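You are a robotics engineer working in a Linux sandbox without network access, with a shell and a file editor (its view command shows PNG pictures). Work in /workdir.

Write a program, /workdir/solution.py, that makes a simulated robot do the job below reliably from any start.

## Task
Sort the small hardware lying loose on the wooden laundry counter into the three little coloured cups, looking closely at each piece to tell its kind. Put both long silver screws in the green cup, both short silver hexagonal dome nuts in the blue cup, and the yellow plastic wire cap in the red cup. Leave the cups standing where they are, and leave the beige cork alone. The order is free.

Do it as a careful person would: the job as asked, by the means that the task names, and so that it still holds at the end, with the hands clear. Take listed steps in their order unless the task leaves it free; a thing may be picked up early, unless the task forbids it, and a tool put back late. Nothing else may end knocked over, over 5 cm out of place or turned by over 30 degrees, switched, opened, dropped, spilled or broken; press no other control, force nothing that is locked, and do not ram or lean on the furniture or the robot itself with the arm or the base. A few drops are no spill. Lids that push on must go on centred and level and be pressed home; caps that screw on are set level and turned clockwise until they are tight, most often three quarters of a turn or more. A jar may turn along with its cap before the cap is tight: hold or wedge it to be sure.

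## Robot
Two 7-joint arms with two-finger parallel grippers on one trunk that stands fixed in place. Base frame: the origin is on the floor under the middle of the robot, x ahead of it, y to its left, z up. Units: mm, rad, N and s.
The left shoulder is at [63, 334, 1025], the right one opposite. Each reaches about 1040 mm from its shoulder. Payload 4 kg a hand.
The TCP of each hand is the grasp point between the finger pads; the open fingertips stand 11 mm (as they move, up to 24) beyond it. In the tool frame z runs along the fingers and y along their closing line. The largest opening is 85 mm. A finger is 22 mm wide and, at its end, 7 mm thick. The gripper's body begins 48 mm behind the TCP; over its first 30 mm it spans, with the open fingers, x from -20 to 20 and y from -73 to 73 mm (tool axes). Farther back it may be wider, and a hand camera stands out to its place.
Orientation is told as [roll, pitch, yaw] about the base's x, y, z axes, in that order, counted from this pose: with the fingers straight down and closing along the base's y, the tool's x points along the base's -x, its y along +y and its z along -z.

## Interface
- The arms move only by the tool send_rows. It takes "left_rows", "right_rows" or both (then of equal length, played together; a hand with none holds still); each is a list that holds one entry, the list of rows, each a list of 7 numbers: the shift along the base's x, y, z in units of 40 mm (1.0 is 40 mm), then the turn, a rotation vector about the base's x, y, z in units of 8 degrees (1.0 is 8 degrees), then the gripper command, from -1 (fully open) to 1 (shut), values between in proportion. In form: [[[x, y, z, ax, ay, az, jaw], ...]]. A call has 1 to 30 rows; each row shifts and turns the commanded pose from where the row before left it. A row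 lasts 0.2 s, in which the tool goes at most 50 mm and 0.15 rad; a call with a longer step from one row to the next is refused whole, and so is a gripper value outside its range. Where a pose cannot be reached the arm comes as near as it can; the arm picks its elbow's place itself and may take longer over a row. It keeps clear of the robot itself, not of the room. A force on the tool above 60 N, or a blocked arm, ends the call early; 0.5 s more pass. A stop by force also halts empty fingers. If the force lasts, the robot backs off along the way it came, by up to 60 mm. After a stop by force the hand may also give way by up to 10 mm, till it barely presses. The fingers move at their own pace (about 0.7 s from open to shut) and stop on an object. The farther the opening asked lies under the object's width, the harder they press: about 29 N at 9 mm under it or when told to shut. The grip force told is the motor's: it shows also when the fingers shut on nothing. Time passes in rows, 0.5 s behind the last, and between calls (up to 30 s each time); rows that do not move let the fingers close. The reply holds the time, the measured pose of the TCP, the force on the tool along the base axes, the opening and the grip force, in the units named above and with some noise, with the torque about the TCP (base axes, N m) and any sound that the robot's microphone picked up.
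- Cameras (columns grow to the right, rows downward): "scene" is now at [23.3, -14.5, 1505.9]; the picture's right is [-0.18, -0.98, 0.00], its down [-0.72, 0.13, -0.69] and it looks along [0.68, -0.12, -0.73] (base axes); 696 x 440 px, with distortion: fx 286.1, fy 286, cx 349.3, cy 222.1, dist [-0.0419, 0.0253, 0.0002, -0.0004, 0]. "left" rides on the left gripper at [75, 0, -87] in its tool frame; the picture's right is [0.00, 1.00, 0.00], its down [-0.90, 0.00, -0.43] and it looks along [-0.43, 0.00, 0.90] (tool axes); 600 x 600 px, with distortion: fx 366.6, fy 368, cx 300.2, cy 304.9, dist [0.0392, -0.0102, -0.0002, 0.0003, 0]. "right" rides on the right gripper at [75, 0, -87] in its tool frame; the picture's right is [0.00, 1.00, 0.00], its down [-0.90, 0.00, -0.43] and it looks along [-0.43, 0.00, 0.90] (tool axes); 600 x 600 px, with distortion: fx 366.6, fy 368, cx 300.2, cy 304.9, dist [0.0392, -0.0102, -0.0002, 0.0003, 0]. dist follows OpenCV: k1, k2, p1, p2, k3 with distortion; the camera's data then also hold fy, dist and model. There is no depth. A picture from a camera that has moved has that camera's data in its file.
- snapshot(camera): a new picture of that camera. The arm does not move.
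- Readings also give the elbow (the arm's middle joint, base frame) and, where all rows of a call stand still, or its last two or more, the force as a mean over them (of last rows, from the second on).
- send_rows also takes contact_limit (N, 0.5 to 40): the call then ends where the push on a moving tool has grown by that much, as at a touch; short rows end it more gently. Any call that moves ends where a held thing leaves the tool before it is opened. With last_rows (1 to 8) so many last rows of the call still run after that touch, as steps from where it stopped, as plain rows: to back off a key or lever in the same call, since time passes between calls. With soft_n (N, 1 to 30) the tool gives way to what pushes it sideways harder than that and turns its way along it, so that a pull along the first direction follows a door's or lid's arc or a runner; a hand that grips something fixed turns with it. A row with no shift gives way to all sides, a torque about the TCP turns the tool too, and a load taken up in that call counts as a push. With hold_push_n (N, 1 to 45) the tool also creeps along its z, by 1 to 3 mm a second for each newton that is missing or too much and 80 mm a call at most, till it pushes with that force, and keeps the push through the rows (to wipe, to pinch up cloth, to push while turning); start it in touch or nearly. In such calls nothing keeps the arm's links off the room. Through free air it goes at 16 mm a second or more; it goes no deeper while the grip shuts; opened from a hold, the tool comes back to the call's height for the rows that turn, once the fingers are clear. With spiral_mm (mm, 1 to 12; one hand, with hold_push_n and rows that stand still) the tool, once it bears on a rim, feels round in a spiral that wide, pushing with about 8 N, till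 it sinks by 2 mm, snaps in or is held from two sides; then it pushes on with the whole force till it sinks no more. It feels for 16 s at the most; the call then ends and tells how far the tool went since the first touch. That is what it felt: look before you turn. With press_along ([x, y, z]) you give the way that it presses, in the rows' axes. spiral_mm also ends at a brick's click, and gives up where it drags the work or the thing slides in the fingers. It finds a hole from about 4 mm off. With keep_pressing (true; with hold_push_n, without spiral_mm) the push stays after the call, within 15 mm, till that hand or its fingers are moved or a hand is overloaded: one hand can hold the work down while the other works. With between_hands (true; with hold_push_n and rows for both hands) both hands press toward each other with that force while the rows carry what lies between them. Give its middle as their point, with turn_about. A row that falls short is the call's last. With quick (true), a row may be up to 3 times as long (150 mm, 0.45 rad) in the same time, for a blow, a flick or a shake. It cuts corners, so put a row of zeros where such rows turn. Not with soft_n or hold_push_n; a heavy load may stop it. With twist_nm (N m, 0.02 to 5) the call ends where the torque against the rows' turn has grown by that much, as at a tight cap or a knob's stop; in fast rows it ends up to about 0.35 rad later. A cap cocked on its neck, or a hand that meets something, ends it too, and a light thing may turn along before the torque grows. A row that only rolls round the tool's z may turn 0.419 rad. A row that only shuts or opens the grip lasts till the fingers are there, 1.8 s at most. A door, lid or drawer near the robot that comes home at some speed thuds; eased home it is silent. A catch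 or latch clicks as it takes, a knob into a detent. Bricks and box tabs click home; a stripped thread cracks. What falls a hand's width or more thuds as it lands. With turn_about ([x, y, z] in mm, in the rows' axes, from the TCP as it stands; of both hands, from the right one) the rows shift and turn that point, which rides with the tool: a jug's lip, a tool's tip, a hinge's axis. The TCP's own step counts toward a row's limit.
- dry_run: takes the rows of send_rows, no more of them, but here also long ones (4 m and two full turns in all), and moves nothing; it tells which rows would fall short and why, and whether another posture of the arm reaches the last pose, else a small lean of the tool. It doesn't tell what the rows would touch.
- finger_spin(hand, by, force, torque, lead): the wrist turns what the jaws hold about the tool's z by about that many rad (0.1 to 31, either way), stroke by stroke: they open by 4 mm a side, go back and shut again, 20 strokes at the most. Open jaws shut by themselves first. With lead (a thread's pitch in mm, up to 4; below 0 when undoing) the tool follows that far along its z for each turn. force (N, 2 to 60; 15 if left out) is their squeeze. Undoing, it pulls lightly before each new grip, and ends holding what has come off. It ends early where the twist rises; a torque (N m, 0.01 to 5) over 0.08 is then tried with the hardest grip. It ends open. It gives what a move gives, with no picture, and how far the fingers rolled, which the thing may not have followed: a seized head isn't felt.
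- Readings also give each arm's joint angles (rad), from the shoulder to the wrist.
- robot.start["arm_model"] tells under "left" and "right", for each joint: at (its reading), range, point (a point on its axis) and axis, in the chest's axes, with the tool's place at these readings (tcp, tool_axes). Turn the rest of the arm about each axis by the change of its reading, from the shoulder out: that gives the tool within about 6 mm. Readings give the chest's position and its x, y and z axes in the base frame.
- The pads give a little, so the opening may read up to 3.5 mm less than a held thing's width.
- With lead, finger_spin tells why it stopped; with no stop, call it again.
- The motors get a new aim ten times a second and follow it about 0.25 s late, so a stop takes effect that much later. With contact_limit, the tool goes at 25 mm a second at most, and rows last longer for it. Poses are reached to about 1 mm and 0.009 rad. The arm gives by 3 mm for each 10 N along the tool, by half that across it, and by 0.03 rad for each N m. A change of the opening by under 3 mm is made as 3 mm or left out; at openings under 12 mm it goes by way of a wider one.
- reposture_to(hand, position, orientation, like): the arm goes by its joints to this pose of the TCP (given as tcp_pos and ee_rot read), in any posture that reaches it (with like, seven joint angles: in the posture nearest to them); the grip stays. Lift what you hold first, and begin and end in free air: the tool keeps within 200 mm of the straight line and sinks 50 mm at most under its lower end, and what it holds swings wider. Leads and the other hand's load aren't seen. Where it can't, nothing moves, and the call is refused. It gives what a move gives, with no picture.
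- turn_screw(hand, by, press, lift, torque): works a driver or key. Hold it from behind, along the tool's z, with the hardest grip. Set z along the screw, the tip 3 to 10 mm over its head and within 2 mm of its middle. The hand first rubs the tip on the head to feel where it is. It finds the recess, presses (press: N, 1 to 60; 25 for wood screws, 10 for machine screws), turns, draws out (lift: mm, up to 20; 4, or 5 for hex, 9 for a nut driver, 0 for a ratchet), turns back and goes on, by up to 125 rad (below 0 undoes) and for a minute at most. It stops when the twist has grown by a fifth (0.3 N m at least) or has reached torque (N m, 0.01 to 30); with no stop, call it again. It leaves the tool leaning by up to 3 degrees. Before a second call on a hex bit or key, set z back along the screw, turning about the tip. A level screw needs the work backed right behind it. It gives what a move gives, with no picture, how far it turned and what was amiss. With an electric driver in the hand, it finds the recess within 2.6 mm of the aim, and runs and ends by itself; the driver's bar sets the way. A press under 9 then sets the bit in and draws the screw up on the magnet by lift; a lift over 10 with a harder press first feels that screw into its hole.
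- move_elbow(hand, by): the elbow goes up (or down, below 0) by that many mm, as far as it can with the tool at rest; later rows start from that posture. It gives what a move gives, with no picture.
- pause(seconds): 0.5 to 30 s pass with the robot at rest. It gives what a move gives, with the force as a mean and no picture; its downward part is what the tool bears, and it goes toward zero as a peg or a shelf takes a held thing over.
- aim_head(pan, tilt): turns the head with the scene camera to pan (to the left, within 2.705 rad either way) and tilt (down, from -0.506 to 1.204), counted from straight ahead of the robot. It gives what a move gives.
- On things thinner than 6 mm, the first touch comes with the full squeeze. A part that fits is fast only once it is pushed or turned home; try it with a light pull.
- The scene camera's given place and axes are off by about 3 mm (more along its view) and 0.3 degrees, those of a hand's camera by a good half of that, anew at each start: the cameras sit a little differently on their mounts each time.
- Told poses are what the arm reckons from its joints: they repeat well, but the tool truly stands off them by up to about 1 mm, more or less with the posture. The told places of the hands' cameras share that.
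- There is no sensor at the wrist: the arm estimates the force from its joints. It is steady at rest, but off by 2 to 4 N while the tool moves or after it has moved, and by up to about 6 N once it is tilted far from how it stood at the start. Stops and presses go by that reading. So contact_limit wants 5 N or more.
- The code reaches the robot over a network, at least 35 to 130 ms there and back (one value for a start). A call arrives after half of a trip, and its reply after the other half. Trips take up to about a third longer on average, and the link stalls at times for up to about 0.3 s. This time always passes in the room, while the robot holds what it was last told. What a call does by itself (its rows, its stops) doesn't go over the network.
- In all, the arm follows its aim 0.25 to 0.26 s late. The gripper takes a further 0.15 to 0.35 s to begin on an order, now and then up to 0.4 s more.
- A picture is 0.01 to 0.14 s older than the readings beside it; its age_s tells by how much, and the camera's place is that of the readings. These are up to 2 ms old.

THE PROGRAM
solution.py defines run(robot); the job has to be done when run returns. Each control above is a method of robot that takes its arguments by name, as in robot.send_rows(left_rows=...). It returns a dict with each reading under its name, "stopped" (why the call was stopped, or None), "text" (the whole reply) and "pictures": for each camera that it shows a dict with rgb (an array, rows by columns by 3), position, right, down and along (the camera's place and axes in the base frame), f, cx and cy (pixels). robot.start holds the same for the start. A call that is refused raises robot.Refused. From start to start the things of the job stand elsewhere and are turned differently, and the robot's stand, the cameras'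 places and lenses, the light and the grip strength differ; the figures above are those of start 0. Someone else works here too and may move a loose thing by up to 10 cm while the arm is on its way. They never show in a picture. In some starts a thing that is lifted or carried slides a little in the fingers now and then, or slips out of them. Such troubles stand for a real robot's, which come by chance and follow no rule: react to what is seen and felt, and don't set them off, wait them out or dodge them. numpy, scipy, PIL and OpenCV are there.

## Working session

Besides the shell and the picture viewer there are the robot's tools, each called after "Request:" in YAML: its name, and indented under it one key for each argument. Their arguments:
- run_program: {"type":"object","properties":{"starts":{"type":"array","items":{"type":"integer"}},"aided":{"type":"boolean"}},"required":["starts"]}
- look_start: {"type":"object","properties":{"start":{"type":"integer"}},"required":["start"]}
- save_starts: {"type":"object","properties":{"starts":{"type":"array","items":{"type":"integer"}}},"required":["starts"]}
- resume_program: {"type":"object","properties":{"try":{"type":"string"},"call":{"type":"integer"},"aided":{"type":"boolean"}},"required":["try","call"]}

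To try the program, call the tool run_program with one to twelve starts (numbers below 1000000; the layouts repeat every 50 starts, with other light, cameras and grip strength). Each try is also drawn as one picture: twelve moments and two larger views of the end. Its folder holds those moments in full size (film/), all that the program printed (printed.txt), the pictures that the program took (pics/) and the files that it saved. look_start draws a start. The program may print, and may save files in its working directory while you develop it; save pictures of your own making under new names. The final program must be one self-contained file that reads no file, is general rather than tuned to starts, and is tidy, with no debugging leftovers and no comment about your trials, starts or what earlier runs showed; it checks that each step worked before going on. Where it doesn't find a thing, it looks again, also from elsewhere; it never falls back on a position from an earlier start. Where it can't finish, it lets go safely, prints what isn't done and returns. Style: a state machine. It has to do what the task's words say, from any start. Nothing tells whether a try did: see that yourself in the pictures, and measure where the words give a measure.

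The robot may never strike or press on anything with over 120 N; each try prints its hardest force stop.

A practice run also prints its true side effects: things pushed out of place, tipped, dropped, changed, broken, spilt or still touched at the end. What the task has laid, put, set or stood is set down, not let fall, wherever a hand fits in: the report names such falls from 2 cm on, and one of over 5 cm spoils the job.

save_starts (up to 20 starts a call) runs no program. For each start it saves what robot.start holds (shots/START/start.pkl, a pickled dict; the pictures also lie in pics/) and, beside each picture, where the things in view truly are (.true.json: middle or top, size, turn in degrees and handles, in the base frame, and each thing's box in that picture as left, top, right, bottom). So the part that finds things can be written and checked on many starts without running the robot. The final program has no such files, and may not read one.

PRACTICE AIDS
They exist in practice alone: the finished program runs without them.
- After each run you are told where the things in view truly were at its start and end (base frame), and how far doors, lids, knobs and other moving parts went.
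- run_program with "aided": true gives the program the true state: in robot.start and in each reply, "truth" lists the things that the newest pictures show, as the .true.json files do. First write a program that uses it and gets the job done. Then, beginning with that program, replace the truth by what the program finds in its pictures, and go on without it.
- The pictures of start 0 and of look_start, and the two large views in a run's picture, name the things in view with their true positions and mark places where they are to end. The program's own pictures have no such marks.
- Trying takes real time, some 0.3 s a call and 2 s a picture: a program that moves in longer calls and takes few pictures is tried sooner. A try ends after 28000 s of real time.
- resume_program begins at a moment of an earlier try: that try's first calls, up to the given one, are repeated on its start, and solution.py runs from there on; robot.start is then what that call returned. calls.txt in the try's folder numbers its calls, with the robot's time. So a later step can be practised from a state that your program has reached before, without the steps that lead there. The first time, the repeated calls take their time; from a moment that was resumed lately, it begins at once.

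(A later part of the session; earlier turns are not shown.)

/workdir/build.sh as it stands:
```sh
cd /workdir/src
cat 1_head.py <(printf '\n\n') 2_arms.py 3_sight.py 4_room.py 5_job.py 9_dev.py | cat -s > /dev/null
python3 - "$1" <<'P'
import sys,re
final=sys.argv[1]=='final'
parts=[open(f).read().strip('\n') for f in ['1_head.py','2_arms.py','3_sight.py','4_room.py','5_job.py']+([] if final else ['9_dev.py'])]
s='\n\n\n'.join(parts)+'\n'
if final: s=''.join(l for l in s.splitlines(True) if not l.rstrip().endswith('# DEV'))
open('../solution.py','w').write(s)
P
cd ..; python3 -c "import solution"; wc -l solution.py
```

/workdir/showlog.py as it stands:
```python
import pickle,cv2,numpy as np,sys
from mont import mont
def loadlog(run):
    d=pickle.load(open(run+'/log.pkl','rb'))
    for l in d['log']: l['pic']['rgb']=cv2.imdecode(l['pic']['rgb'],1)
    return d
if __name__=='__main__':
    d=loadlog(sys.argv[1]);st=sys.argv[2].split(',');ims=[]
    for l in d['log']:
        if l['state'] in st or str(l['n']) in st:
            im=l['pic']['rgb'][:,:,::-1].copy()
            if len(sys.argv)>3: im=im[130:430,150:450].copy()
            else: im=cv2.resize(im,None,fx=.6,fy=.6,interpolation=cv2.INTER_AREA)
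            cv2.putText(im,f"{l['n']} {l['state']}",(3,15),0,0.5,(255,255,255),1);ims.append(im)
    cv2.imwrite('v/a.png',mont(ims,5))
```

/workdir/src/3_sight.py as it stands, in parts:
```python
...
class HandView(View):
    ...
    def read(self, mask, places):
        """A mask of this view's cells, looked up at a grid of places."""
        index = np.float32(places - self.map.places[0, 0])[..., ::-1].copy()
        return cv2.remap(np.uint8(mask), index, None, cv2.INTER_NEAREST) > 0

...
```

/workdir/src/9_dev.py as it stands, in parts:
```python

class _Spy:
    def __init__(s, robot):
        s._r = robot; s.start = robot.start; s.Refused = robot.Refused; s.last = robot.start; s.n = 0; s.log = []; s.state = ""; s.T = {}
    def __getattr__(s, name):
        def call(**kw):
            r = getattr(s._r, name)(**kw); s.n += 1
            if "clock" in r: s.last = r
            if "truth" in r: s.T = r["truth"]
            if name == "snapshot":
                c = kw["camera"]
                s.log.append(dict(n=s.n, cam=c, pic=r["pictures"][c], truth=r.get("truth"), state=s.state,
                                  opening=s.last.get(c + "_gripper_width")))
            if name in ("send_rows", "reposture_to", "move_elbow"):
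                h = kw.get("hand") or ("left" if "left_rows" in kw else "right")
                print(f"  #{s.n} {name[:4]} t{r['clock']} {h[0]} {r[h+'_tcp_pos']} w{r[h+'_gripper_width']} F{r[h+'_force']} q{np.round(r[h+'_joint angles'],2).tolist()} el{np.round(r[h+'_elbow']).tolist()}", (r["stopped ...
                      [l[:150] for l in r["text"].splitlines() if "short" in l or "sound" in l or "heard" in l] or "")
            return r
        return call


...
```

Request:
run_program:
  starts: [15,115,29,79,75,77,68,74]
  aided: true

```text
start 15: the program ran to its end; ended at 257 s after 150 calls; force stops 0; side effects: none; picture: runs/017_start15/film.png
truly, at the start (base frame, mm): wood screw middle [527.0, -341.0, 903.0], turned 101.0 degrees; muffin cup middle [825.0, -159.0, 916.0], turned -174.0 degrees; wood screw middle [764.0, -79.0, 903.0], turned 26.0 degrees; cap nut middle [483.0, -174.0, 906.0], turned -70.0 degrees; muffin cup middle [694.0, -72.0, 916.0], turned 162.0 degrees; cap nut middle [517.0, -62.0, 906.0], turned -179.0 degrees; wire cap middle [567.0, -69.0, 911.0], turned 130.0 degrees; muffin cup middle [627.0, 106.0, 916.0], turned -32.0 degrees; cork middle [660.0, 266.0, 915.0], turned 90.0 degrees; nuts drawer middle [349.0, -622.0, 1162.0], slid to 0.0 (shut 0.0, open 100.0); empty root soda can middle [560.0, -510.0, 961.0], turned 120.0 degrees; tumble dryer start button middle [484.0, 365.0, 760.0], slid to -0.0 (shut 0.0, open 2.0)
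truly, at the end (base frame, mm): muffin cup middle [825.0, -159.0, 916.0], turned -174.0 degrees; cap nut middle [704.0, -63.0, 913.0], turned -63.0 degrees; muffin cup middle [695.0, -72.0, 916.0], turned 161.0 degrees; cap nut middle [692.0, -74.0, 910.0], turned 171.0 degrees; wire cap middle [638.0, 115.0, 917.0], turned 134.0 degrees; muffin cup middle [627.0, 106.0, 916.0], turned -32.0 degrees; cap nut middle [315.0, -600.0, 1155.0], turned -177.0 degrees; shelf pin middle [383.0, -600.0, 1217.0], turned 177.0 degrees; shelf pins drawer middle [349.0, -622.0, 1229.0], slid to 0.0 (shut 0.0, open 100.0); nuts drawer middle [349.0, -622.0, 1162.0], slid to 0.0 (shut 0.0, open 100.0); felt pads drawer middle [349.0, -622.0, 1295.0], slid to 0.0 (shut 0.0, open 100.0); bumpers drawer middle [230.0, -622.0, 1162.0], slid to 0.0 (shut 0.0, open 100.0); magnets drawer middle [112.0, -623.0, 1162.0], slid to 0.0 (shut 0.0, open 100.0); empty root soda can middle [560.0, -510.0, 961.0], turned 120.0 degrees; tuesday morning slider middle [230.0, -681.0, 967.0], slid to 42.0 (shut 0.0, open 42.0); wednesday morning slider middle [272.0, -681.0, 935.0], slid to 0.0 (shut 0.0, open 42.0)
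truly, parts that move: nuts drawer slides from 0 (shut) to 100 (open) mm: 0 at the start, 0 to 0 on the way, 0 at the end; tumble dryer start button slides from 0 (shut) to 2 (open) mm: -0 at the start, -0 to -0 on the way, -0 at the end; wednesday morning slider slides from 0 (shut) to 42 (open) mm: 0 at the start, 0 to 0 on the way, 0 at the end; shelf pins drawer slides from 0 (shut) to 100 (open) mm: 0 at the start, 0 to 0 on the way, 0 at the end; felt pads drawer slides from 0 (shut) to 100 (open) mm: 0 at the start, 0 to 0 on the way, 0 at the end; bumpers drawer slides from 0 (shut) to 100 (open) mm: 0 at the start, 0 to 0 on the way, 0 at the end; tuesday morning slider slides from 0 (shut) to 42 (open) mm: 42 at the start, 42 to 42 on the way, 42 at the end; left minus contact slides from 0 (shut) to 4 (open) mm: -0 at the start, -0 to -0 on the way, -0 at the end

start 115: the program ran to its end; ended at 250 s after 142 calls; force stops 0; side effects: none; picture: runs/017_start115/film.png
truly, at the start (base frame, mm): wood screw middle [527.0, -341.0, 903.0], turned 101.0 degrees; muffin cup middle [825.0, -159.0, 916.0], turned -174.0 degrees; wood screw middle [764.0, -79.0, 903.0], turned 26.0 degrees; cap nut middle [483.0, -174.0, 906.0], turned -70.0 degrees; muffin cup middle [694.0, -72.0, 916.0], turned 162.0 degrees; cap nut middle [517.0, -62.0, 906.0], turned -179.0 degrees; wire cap middle [567.0, -69.0, 911.0], turned 130.0 degrees; muffin cup middle [627.0, 106.0, 916.0], turned -32.0 degrees; cork middle [660.0, 266.0, 915.0], turned 90.0 degrees; empty root soda can middle [560.0, -510.0, 961.0], turned 120.0 degrees; nuts drawer middle [349.0, -622.0, 1162.0], slid to 0.0 (shut 0.0, open 100.0); shelf pins drawer middle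 [349.0, -622.0, 1229.0], slid to 0.0 (shut 0.0, open 100.0); felt pads drawer middle [349.0, -622.0, 1295.0], slid to 0.0 (shut 0.0, open 100.0)
truly, at the end (base frame, mm): muffin cup middle [825.0, -159.0, 916.0], turned -174.0 degrees; cap nut middle [691.0, -67.0, 911.0], turned -157.0 degrees; muffin cup middle [695.0, -72.0, 916.0], turned 162.0 degrees; cap nut middle [704.0, -79.0, 911.0], turned 8.0 degrees; wire cap middle [631.0, 109.0, 915.0], turned 142.0 degrees; muffin cup middle [627.0, 106.0, 916.0], turned -32.0 degrees; shelf pins drawer middle [349.0, -622.0, 1229.0], slid to 0.0 (shut 0.0, open 100.0); nuts drawer middle [349.0, -622.0, 1162.0], slid to 0.0 (shut 0.0, open 100.0); magnets drawer middle [112.0, -623.0, 1162.0], slid to 0.0 (shut 0.0, open 100.0); empty root soda can middle [560.0, -510.0, 961.0], turned 120.0 degrees; wednesday morning slider middle [272.0, -681.0, 935.0], slid to 0.0 (shut 0.0, open 42.0); empty lime fizz can middle [560.0, -600.0, 961.0], turned 90.0 degrees; tuesday evening slider middle [170.0, -681.0, 967.0], slid to 0.0 (shut 0.0, open 42.0)
truly, parts that move: nuts drawer slides from 0 (shut) to 100 (open) mm: 0 at the start, 0 to 0 on the way, 0 at the end; shelf pins drawer slides from 0 (shut) to 100 (open) mm: 0 at the start, 0 to 0 on the way, 0 at the end; felt pads drawer slides from 0 (shut) to 100 (open) mm: 0 at the start, 0 to 0 on the way, 0 at the end; wednesday morning slider slides from 0 (shut) to 42 (open) mm: 0 at the start, 0 to 0 on the way, 0 at the end; left minus contact slides from 0 (shut) to 4 (open) mm: -0 at the start, -0 to -0 on the way, -0 at the end; right minus contact slides from 0 (shut) to 4 (open) mm: -0 at the start, -0 to -0 on the way, -0 at the end; peg drawer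 slides from 0 (shut) to 450 (open) mm: 0 at the start, 0 to 0 on the way, 0 at the end; iron heat dial turns from 0 (shut) to 270 (open) degrees: 0 at the start, 0 to 0 on the way, 0 at the end

start 29: the program ran to its end; ended at 255 s after 146 calls; force stops 0; side effects: none; picture: runs/017_start29/film.png
truly, at the start (base frame, mm): wood screw middle [753.0, -188.0, 903.0], turned -63.0 degrees; muffin cup middle [575.0, -203.0, 916.0], turned 27.0 degrees; wood screw middle [543.0, 70.0, 903.0], turned 128.0 degrees; cap nut middle [636.0, -441.0, 906.0], turned 100.0 degrees; muffin cup middle [774.0, -102.0, 916.0], turned -47.0 degrees; cap nut middle [666.0, 128.0, 906.0], turned 49.0 degrees; wire cap middle [528.0, 166.0, 911.0], turned 85.0 degrees; muffin cup middle [648.0, -42.0, 916.0], turned 154.0 degrees; cork middle [650.0, 180.0, 915.0], turned 90.0 degrees; nuts drawer middle [399.0, -622.0, 1162.0], slid to 0.0 (shut 0.0, open 100.0); door bumper middle [246.0, -600.0, 1153.0], turned 178.0 degrees; empty root soda can middle [610.0, -510.0, 961.0], turned 120.0 degrees; door bumper middle [280.0, -618.0, 1153.0], turned 176.0 degrees; shelf pins drawer middle [399.0, -622.0, 1229.0], slid to 0.0 (shut 0.0, open 100.0); felt pad middle [433.0, -600.0, 1283.0], turned 178.0 degrees; bumpers drawer middle [280.0, -622.0, 1162.0], slid to 0.0 (shut 0.0, open 100.0)
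truly, at the end (base frame, mm): wood screw middle [574.0, -204.0, 912.0], turned 139.0 degrees; muffin cup middle [575.0, -203.0, 916.0], turned 27.0 degrees; wood screw middle [575.0, -202.0, 907.0], turned 114.0 degrees; cap nut middle [784.0, -95.0, 914.0], turned 162.0 degrees; muffin cup middle [774.0, -102.0, 916.0], turned -47.0 degrees; cap nut middle [777.0, -109.0, 910.0], turned 16.0 degrees; wire cap middle [657.0, -50.0, 917.0], turned 60.0 degrees; muffin cup middle [648.0, -42.0, 916.0], turned 154.0 degrees; door bumper middle [314.0, -600.0, 1153.0], turned 177.0 degrees; wire caps drawer middle [280.0, -622.0, 1229.0], slid to 0.0 (shut 0.0, open 100.0); bumpers drawer middle [280.0, -622.0, 1162.0], slid to 0.0 (shut 0.0, open 100.0); shelf pin middle [399.0, -618.0, 1217.0], turned 175.0 degrees; shelf pins drawer middle [399.0, -622.0, 1229.0], slid to 0.0 (shut 0.0, open 100.0); felt pad middle [433.0, -600.0, 1283.0], turned 178.0 degrees; nuts drawer middle [399.0, -622.0, 1162.0], slid to 0.0 (shut 0.0, open 100.0); felt pads drawer middle [399.0, -622.0, 1295.0], slid to 0.0 (shut 0.0, open 100.0)
truly, parts that move: nuts drawer slides from 0 (shut) to 100 (open) mm: 0 at the start, 0 to 0 on the way, 0 at the end; shelf pins drawer slides from 0 (shut) to 100 (open) mm: 0 at the start, 0 to 0 on the way, 0 at the end; bumpers drawer slides from 0 (shut) to 100 (open) mm: 0 at the start, 0 to 0 on the way, 0 at the end; wire caps drawer slides from 0 (shut) to 100 (open) mm: 0 at the start, 0 to 0 on the way, 0 at the end; knobs drawer slides from 0 (shut) to 100 (open) mm: 0 at the start, 0 to 0 on the way, 0 at the end; felt pads drawer slides from 0 (shut) to 100 (open) mm: 0 at the start, 0 to 0 on the way, 0 at the end; monday morning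 slider slides from 0 (shut) to 42 (open) mm: 42 at the start, 42 to 42 on the way, 42 at the end; left minus contact slides from 0 (shut) to 4 (open) mm: -0 at the start, -0 to -0 on the way, -0 at the end

start 79: the program ran to its end; ended at 253 s after 146 calls; force stops 0; side effects: none; picture: runs/017_start79/film.png
truly, at the start (base frame, mm): wood screw middle [753.0, -188.0, 903.0], turned -63.0 degrees; muffin cup middle [575.0, -203.0, 916.0], turned 27.0 degrees; wood screw middle [543.0, 70.0, 903.0], turned 128.0 degrees; cap nut middle [636.0, -441.0, 906.0], turned 100.0 degrees; muffin cup middle [774.0, -102.0, 916.0], turned -47.0 degrees; cap nut middle [666.0, 128.0, 906.0], turned 49.0 degrees; wire cap middle [528.0, 166.0, 911.0], turned 85.0 degrees; muffin cup middle [648.0, -42.0, 916.0], turned 154.0 degrees; cork middle [650.0, 180.0, 915.0], turned 90.0 degrees; empty root soda can middle [610.0, -510.0, 961.0], turned 120.0 degrees; nuts drawer middle [399.0, -622.0, 1162.0], slid to 0.0 (shut 0.0, open 100.0)
truly, at the end (base frame, mm): wood screw middle [575.0, -205.0, 912.0], turned -86.0 degrees; muffin cup middle [575.0, -203.0, 916.0], turned 27.0 degrees; wood screw middle [575.0, -201.0, 908.0], turned 113.0 degrees; muffin cup middle [774.0, -102.0, 916.0], turned -47.0 degrees; cap nut middle [771.0, -106.0, 910.0], turned -15.0 degrees; wire cap middle [650.0, -43.0, 915.0], turned 85.0 degrees; muffin cup middle [648.0, -42.0, 916.0], turned 154.0 degrees; spare drawer knob middle [314.0, -600.0, 1292.0], turned 175.0 degrees; door bumper middle [246.0, -600.0, 1153.0], turned 178.0 degrees; wire caps drawer middle [280.0, -622.0, 1229.0], slid to 0.0 (shut 0.0, open 100.0); bumpers drawer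 middle [280.0, -622.0, 1162.0], slid to 0.0 (shut 0.0, open 100.0); knobs drawer middle [280.0, -622.0, 1295.0], slid to 0.0 (shut 0.0, open 100.0); shelf pins drawer middle [399.0, -622.0, 1229.0], slid to 0.0 (shut 0.0, open 100.0); felt pad middle [399.0, -618.0, 1283.0], turned 179.0 degrees; nuts drawer middle [399.0, -622.0, 1162.0], slid to 0.0 (shut 0.0, open 100.0); felt pads drawer middle [399.0, -622.0, 1295.0], slid to 0.0 (shut 0.0, open 100.0)
truly, parts that move: nuts drawer slides from 0 (shut) to 100 (open) mm: 0 at the start, 0 to 0 on the way, 0 at the end; wire caps drawer slides from 0 (shut) to 100 (open) mm: 0 at the start, 0 to 0 on the way, 0 at the end; bumpers drawer slides from 0 (shut) to 100 (open) mm: 0 at the start, 0 to 0 on the way, 0 at the end; knobs drawer slides from 0 (shut) to 100 (open) mm: 0 at the start, 0 to 0 on the way, 0 at the end; shelf pins drawer slides from 0 (shut) to 100 (open) mm: 0 at the start, 0 to 0 on the way, 0 at the end; felt pads drawer slides from 0 (shut) to 100 (open) mm: 0 at the start, 0 to 0 on the way, 0 at the end; left minus contact slides from 0 (shut) to 4 (open) mm: -0 at the start, -0 to -0 on the way, -0 at the end; right minus contact slides from 0 (shut) to 4 (open) mm: -0 at the start, -0 to -0 on the way, -0 at the end

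start 75: the program ran to its end; ended at 229 s after 142 calls; force stops 0; side effects: none; picture: runs/017_start75/film.png
truly, at the start (base frame, mm): wood screw middle [495.0, -31.0, 903.0], turned -40.0 degrees; muffin cup middle [601.0, -312.0, 916.0], turned 12.0 degrees; wood screw middle [443.0, -80.0, 903.0], turned -49.0 degrees; cap nut middle [592.0, -486.0, 906.0], turned -136.0 degrees; muffin cup middle [647.0, -206.0, 916.0], turned -119.0 degrees; cap nut middle [495.0, 24.0, 906.0], turned 151.0 degrees; wire cap middle [451.0, -219.0, 911.0], turned 79.0 degrees; muffin cup middle [578.0, -44.0, 916.0], turned -16.0 degrees; cork middle [538.0, 130.0, 915.0], turned 90.0 degrees; cap nut middle [265.0, -650.0, 1155.0], turned -177.0 degrees; felt pad middle [333.0, -650.0, 1283.0], turned 178.0 degrees; felt pad middle [265.0, -650.0, 1283.0], turned 177.0 degrees; nuts drawer middle [299.0, -672.0, 1162.0], slid to 0.0 (shut 0.0, open 100.0); shelf pins drawer middle [299.0, -672.0, 1229.0], slid to 0.0 (shut 0.0, open 100.0); empty root soda can middle [510.0, -560.0, 961.0], turned 120.0 degrees; felt pad middle [299.0, -668.0, 1283.0], turned 179.0 degrees
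truly, at the end (base frame, mm): wood screw middle [601.0, -311.0, 907.0], turned -79.0 degrees; muffin cup middle [601.0, -312.0, 916.0], turned 12.0 degrees; wood screw middle [603.0, -305.0, 911.0], turned 151.0 degrees; cap nut middle [659.0, -202.0, 912.0], turned -42.0 degrees; muffin cup middle [647.0, -206.0, 916.0], turned -119.0 degrees; cap nut middle [641.0, -207.0, 910.0], turned 100.0 degrees; wire cap middle [578.0, -43.0, 915.0], turned 81.0 degrees; muffin cup middle [578.0, -44.0, 916.0], turned -16.0 degrees; shelf pins drawer middle [299.0, -672.0, 1229.0], slid to 0.0 (shut 0.0, open 100.0); nuts drawer middle [299.0, -672.0, 1162.0], slid to 0.0 (shut 0.0, open 100.0); empty root soda can middle [510.0, -560.0, 961.0], turned 120.0 degrees; empty lime fizz can middle [510.0, -650.0, 961.0], turned 90.0 degrees
truly, parts that move: nuts drawer slides from 0 (shut) to 100 (open) mm: 0 at the start, 0 to 0 on the way, 0 at the end; shelf pins drawer slides from 0 (shut) to 100 (open) mm: 0 at the start, 0 to 0 on the way, 0 at the end; felt pads drawer slides from 0 (shut) to 100 (open) mm: 0 at the start, 0 to 0 on the way, 0 at the end; wire caps drawer slides from 0 (shut) to 100 (open) mm: 0 at the start, 0 to 0 on the way, 0 at the end; left minus contact slides from 0 (shut) to 4 (open) mm: -0 at the start, -0 to -0 on the way, -0 at the end; right minus contact slides from 0 (shut) to 4 (open) mm: -0 at the start, -0 to -0 on the way, -0 at the end; peg drawer slides from 0 (shut) to 450 (open) mm: 0 at the start, 0 to 0 on the way, 0 at the end; iron heat dial turns from 0 (shut) to 270 (open) degrees: 0 at the start, 0 to 0 on the way, 0 at the end

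start 77: the program ran to its end; ended at 230 s after 142 calls; force stops 0; side effects: none; picture: runs/017_start77/film.png
truly, at the start (base frame, mm): wood screw middle [484.0, -218.0, 903.0], turned -2.0 degrees; muffin cup middle [567.0, -286.0, 916.0], turned 132.0 degrees; wood screw middle [381.0, -278.0, 903.0], turned 20.0 degrees; cap nut middle [526.0, -469.0, 906.0], turned 127.0 degrees; muffin cup middle [565.0, -134.0, 916.0], turned -75.0 degrees; cap nut middle [475.0, 151.0, 906.0], turned -5.0 degrees; wire cap middle [362.0, -142.0, 911.0], turned -167.0 degrees; muffin cup middle [375.0, -54.0, 916.0], turned -21.0 degrees; empty root soda can middle [410.0, -560.0, 961.0], turned 120.0 degrees; cork middle [429.0, 130.0, 915.0], turned 90.0 degrees; empty lime fizz can middle [410.0, -650.0, 961.0], turned 90.0 degrees; rechargeable battery middle [570.0, -521.0, 907.0], turned 90.0 degrees; tea towel middle [750.0, -350.0, 1257.0], its own corners [[765.0, -497.0, 1171.0], [766.0, -226.0, 1146.0], [724.0, -208.0, 1161.0], [742.0, -484.0, 1145.0]], 15% lying open; rechargeable battery middle [570.0, -556.0, 907.0], turned 98.0 degrees; rechargeable battery middle [570.0, -591.0, 907.0], turned 106.0 degrees; rechargeable battery middle [571.0, -626.0, 907.0], turned 114.0 degrees
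truly, at the end (base frame, mm): wood screw middle [567.0, -285.0, 908.0], turned -84.0 degrees; muffin cup middle [567.0, -286.0, 916.0], turned 132.0 degrees; wood screw middle [570.0, -290.0, 912.0], turned 105.0 degrees; cap nut middle [575.0, -126.0, 911.0], turned 108.0 degrees; muffin cup middle [565.0, -134.0, 916.0], turned -75.0 degrees; cap nut middle [561.0, -136.0, 910.0], turned -7.0 degrees; wire cap middle [376.0, -54.0, 915.0], turned -167.0 degrees; muffin cup middle [375.0, -54.0, 916.0], turned -21.0 degrees; empty root soda can middle [410.0, -560.0, 961.0], turned 120.0 degrees; laundry basket middle [600.0, 565.0, 985.0], turned 90.0 degrees; empty lime fizz can middle [410.0, -650.0, 961.0], turned 90.0 degrees; cork middle [429.0, 130.0, 915.0], turned 90.0 degrees; rechargeable battery middle [570.0, -521.0, 907.0], turned 90.0 degrees; tea towel middle [750.0, -350.0, 1257.0], its own corners [[765.0, -497.0, 1171.0], [766.0, -226.0, 1146.0], [724.0, -208.0, 1161.0], [742.0, -484.0, 1145.0]], 15% lying open
truly, parts that move: thursday evening slider slides from 0 (shut) to 42 (open) mm: 0 at the start, 0 to 0 on the way, 0 at the end; left minus contact slides from 0 (shut) to 4 (open) mm: -0 at the start, -0 to -0 on the way, -0 at the end; right minus contact slides from 0 (shut) to 4 (open) mm: -0 at the start, -0 to -0 on the way, -0 at the end; peg drawer slides from 0 (shut) to 450 (open) mm: 0 at the start, 0 to 0 on the way, 0 at the end; iron heat dial turns from 0 (shut) to 270 (open) degrees: 0 at the start, 0 to 0 on the way, 0 at the end; tumble dryer start button slides from 0 (shut) to 2 (open) mm: -0 at the start, -0 to -0 on the way, -0 at the end; tumble dryer power button slides from 0 (shut) to 2 (open) mm: -0 at the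 start, -0 to -0 on the way, -0 at the end

start 68: the program ran to its end; ended at 220 s after 142 calls; force stops 0; side effects: none; picture: runs/017_start68/film.png
truly, at the start (base frame, mm): wood screw middle [490.0, -237.0, 903.0], turned 49.0 degrees; muffin cup middle [635.0, -208.0, 916.0], turned -170.0 degrees; wood screw middle [537.0, -170.0, 903.0], turned 83.0 degrees; cap nut middle [451.0, -171.0, 906.0], turned -137.0 degrees; muffin cup middle [668.0, -33.0, 916.0], turned 25.0 degrees; cap nut middle [598.0, -105.0, 906.0], turned 143.0 degrees; wire cap middle [449.0, -206.0, 911.0], turned 152.0 degrees; muffin cup middle [651.0, 95.0, 916.0], turned -163.0 degrees; cork middle [610.0, 184.0, 915.0], turned 90.0 degrees; empty root soda can middle [510.0, -560.0, 961.0], turned 120.0 degrees
truly, at the end (base frame, mm): wood screw middle [639.0, -208.0, 915.0], turned 101.0 degrees; muffin cup middle [635.0, -208.0, 916.0], turned -170.0 degrees; wood screw middle [635.0, -208.0, 908.0], turned 104.0 degrees; cap nut middle [678.0, -27.0, 911.0], turned 92.0 degrees; muffin cup middle [668.0, -33.0, 916.0], turned 24.0 degrees; cap nut middle [664.0, -37.0, 910.0], turned 174.0 degrees; wire cap middle [655.0, 98.0, 915.0], turned -154.0 degrees; muffin cup middle [651.0, 95.0, 916.0], turned -163.0 degrees; nuts drawer middle [299.0, -673.0, 1162.0], slid to 0.0 (shut 0.0, open 100.0); empty root soda can middle [510.0, -560.0, 961.0], turned 120.0 degrees; empty lime fizz can middle [510.0, -650.0, 961.0], turned 90.0 degrees
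truly, parts that move: nuts drawer slides from 0 (shut) to 100 (open) mm: 0 at the start, 0 to 0 on the way, 0 at the end; friday morning slider slides from 0 (shut) to 42 (open) mm: 0 at the start, 0 to 0 on the way, 0 at the end; saturday morning slider slides from 0 (shut) to 42 (open) mm: 0 at the start, 0 to 0 on the way, 0 at the end; left minus contact slides from 0 (shut) to 4 (open) mm: -0 at the start, -0 to -0 on the way, -0 at the end; right minus contact slides from 0 (shut) to 4 (open) mm: -0 at the start, -0 to -0 on the way, -0 at the end; peg drawer slides from 0 (shut) to 450 (open) mm: 0 at the start, 0 to 0 on the way, 0 at the end; iron heat dial turns from 0 (shut) to 270 (open) degrees: 0 at the start, 0 to 0 on the way, 0 at the end; tumble dryer start button slides from 0 (shut) to 2 (open) mm: -0 at the start, -0 to -0 on the way, -0 at the end

start 74: the program ran to its end; ended at 252 s after 146 calls; force stops 0; side effects: none; picture: runs/017_start74/film.png
truly, at the start (base frame, mm): wood screw middle [534.0, -389.0, 903.0], turned 131.0 degrees; muffin cup middle [812.0, -311.0, 916.0], turned 66.0 degrees; wood screw middle [478.0, -259.0, 903.0], turned -75.0 degrees; cap nut middle [507.0, -107.0, 906.0], turned -13.0 degrees; muffin cup middle [776.0, -180.0, 916.0], turned -96.0 degrees; cap nut middle [503.0, 47.0, 906.0], turned -84.0 degrees; wire cap middle [667.0, 34.0, 911.0], turned 46.0 degrees; muffin cup middle [758.0, -28.0, 916.0], turned -115.0 degrees; nuts drawer middle [349.0, -672.0, 1162.0], slid to 0.0 (shut 0.0, open 100.0); cork middle [660.0, 166.0, 915.0], turned 90.0 degrees; empty root soda can middle [560.0, -560.0, 961.0], turned 120.0 degrees
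truly, at the end (base frame, mm): muffin cup middle [812.0, -311.0, 916.0], turned 66.0 degrees; cap nut middle [787.0, -173.0, 913.0], turned -63.0 degrees; muffin cup middle [776.0, -180.0, 916.0], turned -96.0 degrees; cap nut middle [774.0, -179.0, 910.0], turned -139.0 degrees; wire cap middle [764.0, -24.0, 915.0], turned 13.0 degrees; muffin cup middle [758.0, -28.0, 916.0], turned -115.0 degrees; shelf pins drawer middle [349.0, -672.0, 1229.0], slid to 0.0 (shut 0.0, open 100.0); nuts drawer middle [349.0, -672.0, 1162.0], slid to 0.0 (shut 0.0, open 100.0); empty root soda can middle [560.0, -560.0, 961.0], turned 120.0 degrees
truly, parts that move: nuts drawer slides from 0 (shut) to 100 (open) mm: 0 at the start, 0 to 0 on the way, 0 at the end; shelf pins drawer slides from 0 (shut) to 100 (open) mm: 0 at the start, 0 to 0 on the way, 0 at the end; left minus contact slides from 0 (shut) to 4 (open) mm: -0 at the start, -0 to -0 on the way, -0 at the end; right minus contact slides from 0 (shut) to 4 (open) mm: -0 at the start, -0 to -0 on the way, -0 at the end; peg drawer slides from 0 (shut) to 450 (open) mm: 0 at the start, 0 to 0 on the way, 0 at the end; iron heat dial turns from 0 (shut) to 270 (open) degrees: 0 at the start, 0 to 0 on the way, 0 at the end; tumble dryer start button slides from 0 (shut) to 2 (open) mm: -0 at the start, -0 to -0 on the way, -0 at the end; tumble dryer power button slides from 0 (shut) to 2 (open) mm: -0 at the start, -0 to -0 on the way, -0 at the end
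```

```bash
cd /workdir && python3 chk.py 'runs/017*'; grep -E "plan screw|STATE (GRASP|RECOVER)|touch|sink" runs/017_start15/printed.txt | head -30
```

```text
== 017_start15 falls [16.2, 13.1, 15.6, 16.3, 17.2] tries 5 search 0 carry 5 setdown 0 norefine 0 areas ['232', '262', '201', '375', '374']
     in cups [[('nut', 12, 13), ('nut', 3, 10)], [('cap', 14, 17)], [('screw', 8, 15), ('screw', 6, 13)]]
== 017_start29 falls [13.8, 16.6, 13.1, 11.7, 17.8] tries 5 search 0 carry 5 setdown 0 norefine 0 areas ['246', '240', '147', '279', '359']
     in cups [[('cap', 12, 17)], [('nut', 12, 14), ('nut', 7, 10)], [('screw', 1, 12), ('screw', 1, 7)]]
== 017_start68 falls [16.1, 12.8, 15.6, 13.6, 12.3] tries 5 search 0 carry 5 setdown 0 norefine 0 areas ['228', '160', '369', '79', '178']
     in cups [[('nut', 11, 11), ('nut', 5, 10)], [('screw', 4, 15), ('screw', 0, 8)], [('cap', 5, 15)]]
== 017_start74 falls [17.2, 14.6, 18.2, 10.8, 14.0] tries 5 search 0 carry 5 setdown 0 norefine 0 areas ['209', '96', '343', '170', '305']
     in cups [[('nut', 13, 13), ('nut', 2, 10)], [('cap', 7, 15)], [('screw', 4, 12), ('screw', 1, 8)]]
== 017_start75 falls [15.7, 12.7, 10.7, 12.3, 17.0] tries 5 search 0 carry 5 setdown 0 norefine 0 areas ['219', '172', '299', '103', '395']
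     in cups [[('nut', 12, 12), ('nut', 6, 10)], [('screw', 1, 7), ('screw', 7, 11)], [('cap', 1, 15)]]
== 017_start77 falls [18.0, 13.8, 11.6, 13.8, 17.3] tries 5 search 0 carry 5 setdown 0 norefine 0 areas ['223', '110', '192', '381', '389']
     in cups [[('nut', 12, 11), ('nut', 4, 10)], [('cap', 1, 15)], [('screw', 1, 8), ('screw', 5, 12)]]
== 017_start79 falls [12.2, 15.0, 12.4, 11.6, 16.3] tries 5 search 0 carry 5 setdown 0 norefine 0 areas ['110', '219', '175', '290', '344']
     in cups [[('cap', 2, 15)], [('nut', 12, 11), ('nut', 5, 10)], [('screw', 2, 12), ('screw', 2, 8)]]
== 017_start115 falls [13.1, 14.0, 15.7] tries 5 search 0 carry 5 setdown 0 norefine 0 areas ['127', '105', '132', '211', '301']
     carry: stopped in row 7 (right hand): the held thing left the tool; the commanded pose is now the measured one
     release: stopped in row 1 (right hand): the held thing left the tool; the commanded pose is now the measured one
       #38 send t83.4 r [695.1, -70.1, 969.7] w0.0 stopped in row 7 (right hand): the held thing left the tool; the commanded pose is now the measured one 
       #111 send t202.1 r [696.7, -71.4, 967.6] w0.0 stopped in row 1 (right hand): the held thing left the tool; the commanded pose is now the measured one 
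     in cups [[('nut', 6, 11), ('nut', 11, 11)], [('cap', 5, 15)], [('screw', 7, 15), ('screw', 6, 13)]]
STATE GRASP 31 nut[518.5 -61.9]
   touch [ 0.43 -0.55 -0.6   0.   -0.   -0.  ]
STATE GRASP 55 cap[567.  -69.8]
   touch [ 0.14 -0.01 -0.2   0.   -0.   -0.  ]
   plan screw left [764.08 -77.55 907.36  -1.13   0.14  -0.53] 13.4 10.1
   plan screw right [764.08 -77.55 903.58  -1.13   0.18   0.09] 15.1 4.1
   plan screw left [763.21 -77.35 908.72  -1.11   0.13  -0.6 ] 16.0 8.1
   plan screw right [763.21 -77.35 903.58  -1.11   0.18   0.09] 17.1 4.1
STATE GRASP 79 screw[763.5 -78.5]
   touch [-0.91  0.37 -0.28 -0.01  0.    0.  ]
   sink [-0.95  0.35 -0.79 -0.01  0.    0.  ]
   sink [-0.6   0.7  -1.49  0.    0.   -0.  ]
STATE GRASP 107 nut[ 484.5 -174. ]
   touch [ 0.49 -0.12 -0.5  -0.    0.    0.  ]
   plan screw right [ 525.14 -344.03  900.      0.24    0.      0.  ] 0.2 4.2
   plan screw right [ 524.36 -342.47  900.      0.19    0.      0.  ] 0.2 4.3
STATE GRASP 131 screw[ 525.9 -342.4]
   touch [-0.57  0.26 -0.1   0.   -0.   -0.  ]
```

```bash
cd /workdir && sed -E 's/ q\[.*el\[[^]]*\]//' runs/017_start115/printed.txt | awk '/^STATE GRASP 31/,/STATE INSPECT_CUP/' | cut -c1-170 | head -40; sed -E 's/ q\[.*el\[[^]]*\]//' runs/017_start115/printed.txt | grep -B22 -A8 "#111 " | cut -c1-170
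```

```text
STATE GRASP 31 nut[518.1 -60.6]
  #32 send t73.1 r [521.6, -57.9, 957.0] w31.7 F[-0.9, 2.0, -0.5]  
  #33 send t74.9 r [522.1, -58.8, 928.3] w31.7 F[-0.5, 2.5, -1.1]  
  #34 send t77.0 r [521.5, -59.0, 923.6] w31.7 F[-0.9, 1.4, -0.7] stopped in row 7 (right hand): the force on the tool changed by as much as was asked; the commanded pose
   touch [-0.07 -0.34 -0.4   0.01  0.    0.  ]
  #35 send t77.8 r [521.7, -59.1, 925.8] w31.7 F[-0.8, 1.1, -2.4]  
  #36 send t79.3 r [521.7, -59.1, 925.7] w15.1 F[-0.8, 1.1, -2.4]  
  #37 send t80.5 r [521.3, -59.7, 968.1] w15.1 F[-0.4, 0.0, -2.6]  
STATE CARRY 37 nut[518.1 -60.6]
  #38 send t83.4 r [695.1, -70.1, 969.7] w0.0 F[-0.4, 2.2, -1.2] stopped in row 7 (right hand): the held thing left the tool; the commanded pose is now the measured one 
carry: stopped in row 7 (right hand): the held thing left the tool; the commanded pose is now the measured one
STATE RECOVER 38 nut[518.1 -60.6]
  #39 send t85.4 r [657.8, -85.4, 1068.3] w0.0 F[-0.2, 0.6, -0.4]  
  #40 send t87.2 r [645.9, -69.3, 1069.2] w85.3 F[-0.2, 1.8, -1.0]  
STATE CONFIRM 41 nut[518.1 -60.6]
  #42 send t89.0 r [644.9, -70.6, 1068.2] w85.3 F[-0.4, 2.3, -1.4]  
   area 127.75 before 0.0
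STATE CHOOSE 43 nut[518.1 -60.6]
STATE INSPECT_CUP 43 cap[567.4 -67.8]
  #96 send t177.2 r [646.9, -71.6, 1067.0] w85.3 F[0.6, 2.0, 0.0]  
   contents Contents(area=127.0, middle=array([ 9.39665354, -3.03838583]))
STATE INSPECT_PIECE 97 nut[ 483.8 -171.7]
  #98 send t180.2 r [432.5, -172.6, 1068.8] w85.3 F[1.0, 0.7, -0.6]  
STATE APPROACH 99 nut[ 484.2 -173.4]
   plan nut left [ 484.86 -169.42  900.     -1.74    0.     -0.  ] 0.3 7.6
   plan nut right [ 480.43 -174.75  900.      0.35    0.      0.  ] 0.0 4.5
  #100 send t183.4 r [480.1, -173.8, 1068.5] w31.7 F[-0.6, 1.7, 0.1]  
  #101 send t188.1 r [480.7, -174.6, 967.3] w31.7 F[0.0, 1.3, 0.2]  
   refine [0.4 0.4] [-1.2  0.6]
STATE GRASP 102 nut[ 484.6 -173. ]
  #103 send t189.7 r [480.7, -174.3, 957.1] w31.7 F[-0.7, 2.5, 0.3]  
  #104 send t191.5 r [480.7, -173.9, 927.7] w31.7 F[-0.3, 2.2, 0.1]  
  #105 send t193.5 r [480.8, -175.1, 923.5] w31.7 F[0.3, 2.2, 0.2] stopped in row 7 (right hand): the force on the tool changed by as much as was asked; the commanded pos
   touch [ 0.02 -0.66 -0.5  -0.    0.    0.  ]
  #106 send t194.3 r [480.9, -174.9, 925.5] w31.7 F[0.6, 1.5, -1.3]  
  #107 send t195.8 r [480.9, -174.9, 925.5] w15.1 F[0.6, 1.4, -1.2]  
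  #108 send t197.0 r [480.6, -174.8, 969.0] w15.1 F[0.1, 1.1, -1.3]  
STATE CARRY 108 nut[ 484.6 -173. ]
  #109 send t200.4 r [696.8, -71.9, 967.0] w15.1 F[0.9, 1.6, -1.1]  
   cup [-0.6  0.9] 0.64 cost 2.8
STATE RELEASE 110 nut[ 484.6 -173. ]
  #111 send t202.1 r [696.7, -71.4, 967.6] w0.0 F[1.4, 1.4, -1.1] stopped in row 1 (right hand): the held thing left the tool; the commanded pose is now the measured one 
release: stopped in row 1 (right hand): the held thing left the tool; the commanded pose is now the measured one
STATE RECOVER 111 nut[ 484.6 -173. ]
  #112 send t204.0 r [668.7, -82.9, 1069.7] w0.0 F[1.5, 1.2, -0.3]  
  #113 send t205.8 r [647.9, -70.1, 1067.3] w85.3 F[2.1, 1.9, -0.9]  
STATE CONFIRM 114 nut[ 484.6 -173. ]
  #115 send t207.5 r [645.5, -71.8, 1068.5] w85.3 F[1.5, 1.4, -0.3]  
   area 211.0 before 127.0
STATE CHOOSE 116 nut[ 484.6 -173. ]
```

```bash
cd /workdir && python3 - <<'E'
p='src/9_dev.py';s=open(p).read()
s=s.replace("""class _Spy:""","""_DROP = 0.0


class _Spy:""")
s=s.replace("""            r = getattr(s._r, name)(**kw); s.n += 1
""","""            if name == "send_rows" and s.state == "CARRY" and _DROP:
                if not hasattr(s, "rng"): s.rng = np.random.default_rng(int(s.start["pictures"]["scene"]["rgb"].sum())); s.drops = 0
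                key = "left_rows" if "left_rows" in kw else "right_rows"; rows = kw[key][0]
                if len(rows) > 3 and s.drops < 5 and s.rng.random() < _DROP:
                    k = int(s.rng.integers(1, len(rows) - 1)); s.drops += 1
                    rows = rows[:k - 1] + [row[:6] + [0.4] for row in rows[k - 1:k + 2]]
                    s._r.send_rows(**{key: [rows]}); r = s._r.send_rows(**{key: [[[0] * 6 + [1]]]}); s.n += 2
                    s.last = r; print("INJECTED at", r[key[:-5] + "_tcp_pos"], k, "of", len(kw[key][0]))
                    return dict(r, stopped="injected drop")
            r = getattr(s._r, name)(**kw); s.n += 1
""")
open(p,'w').write(s)
E
sed -i 's/^_DROP = .*/_DROP = 0.55/' src/9_dev.py; bash build.sh dev
```

```text
1188 solution.py
```

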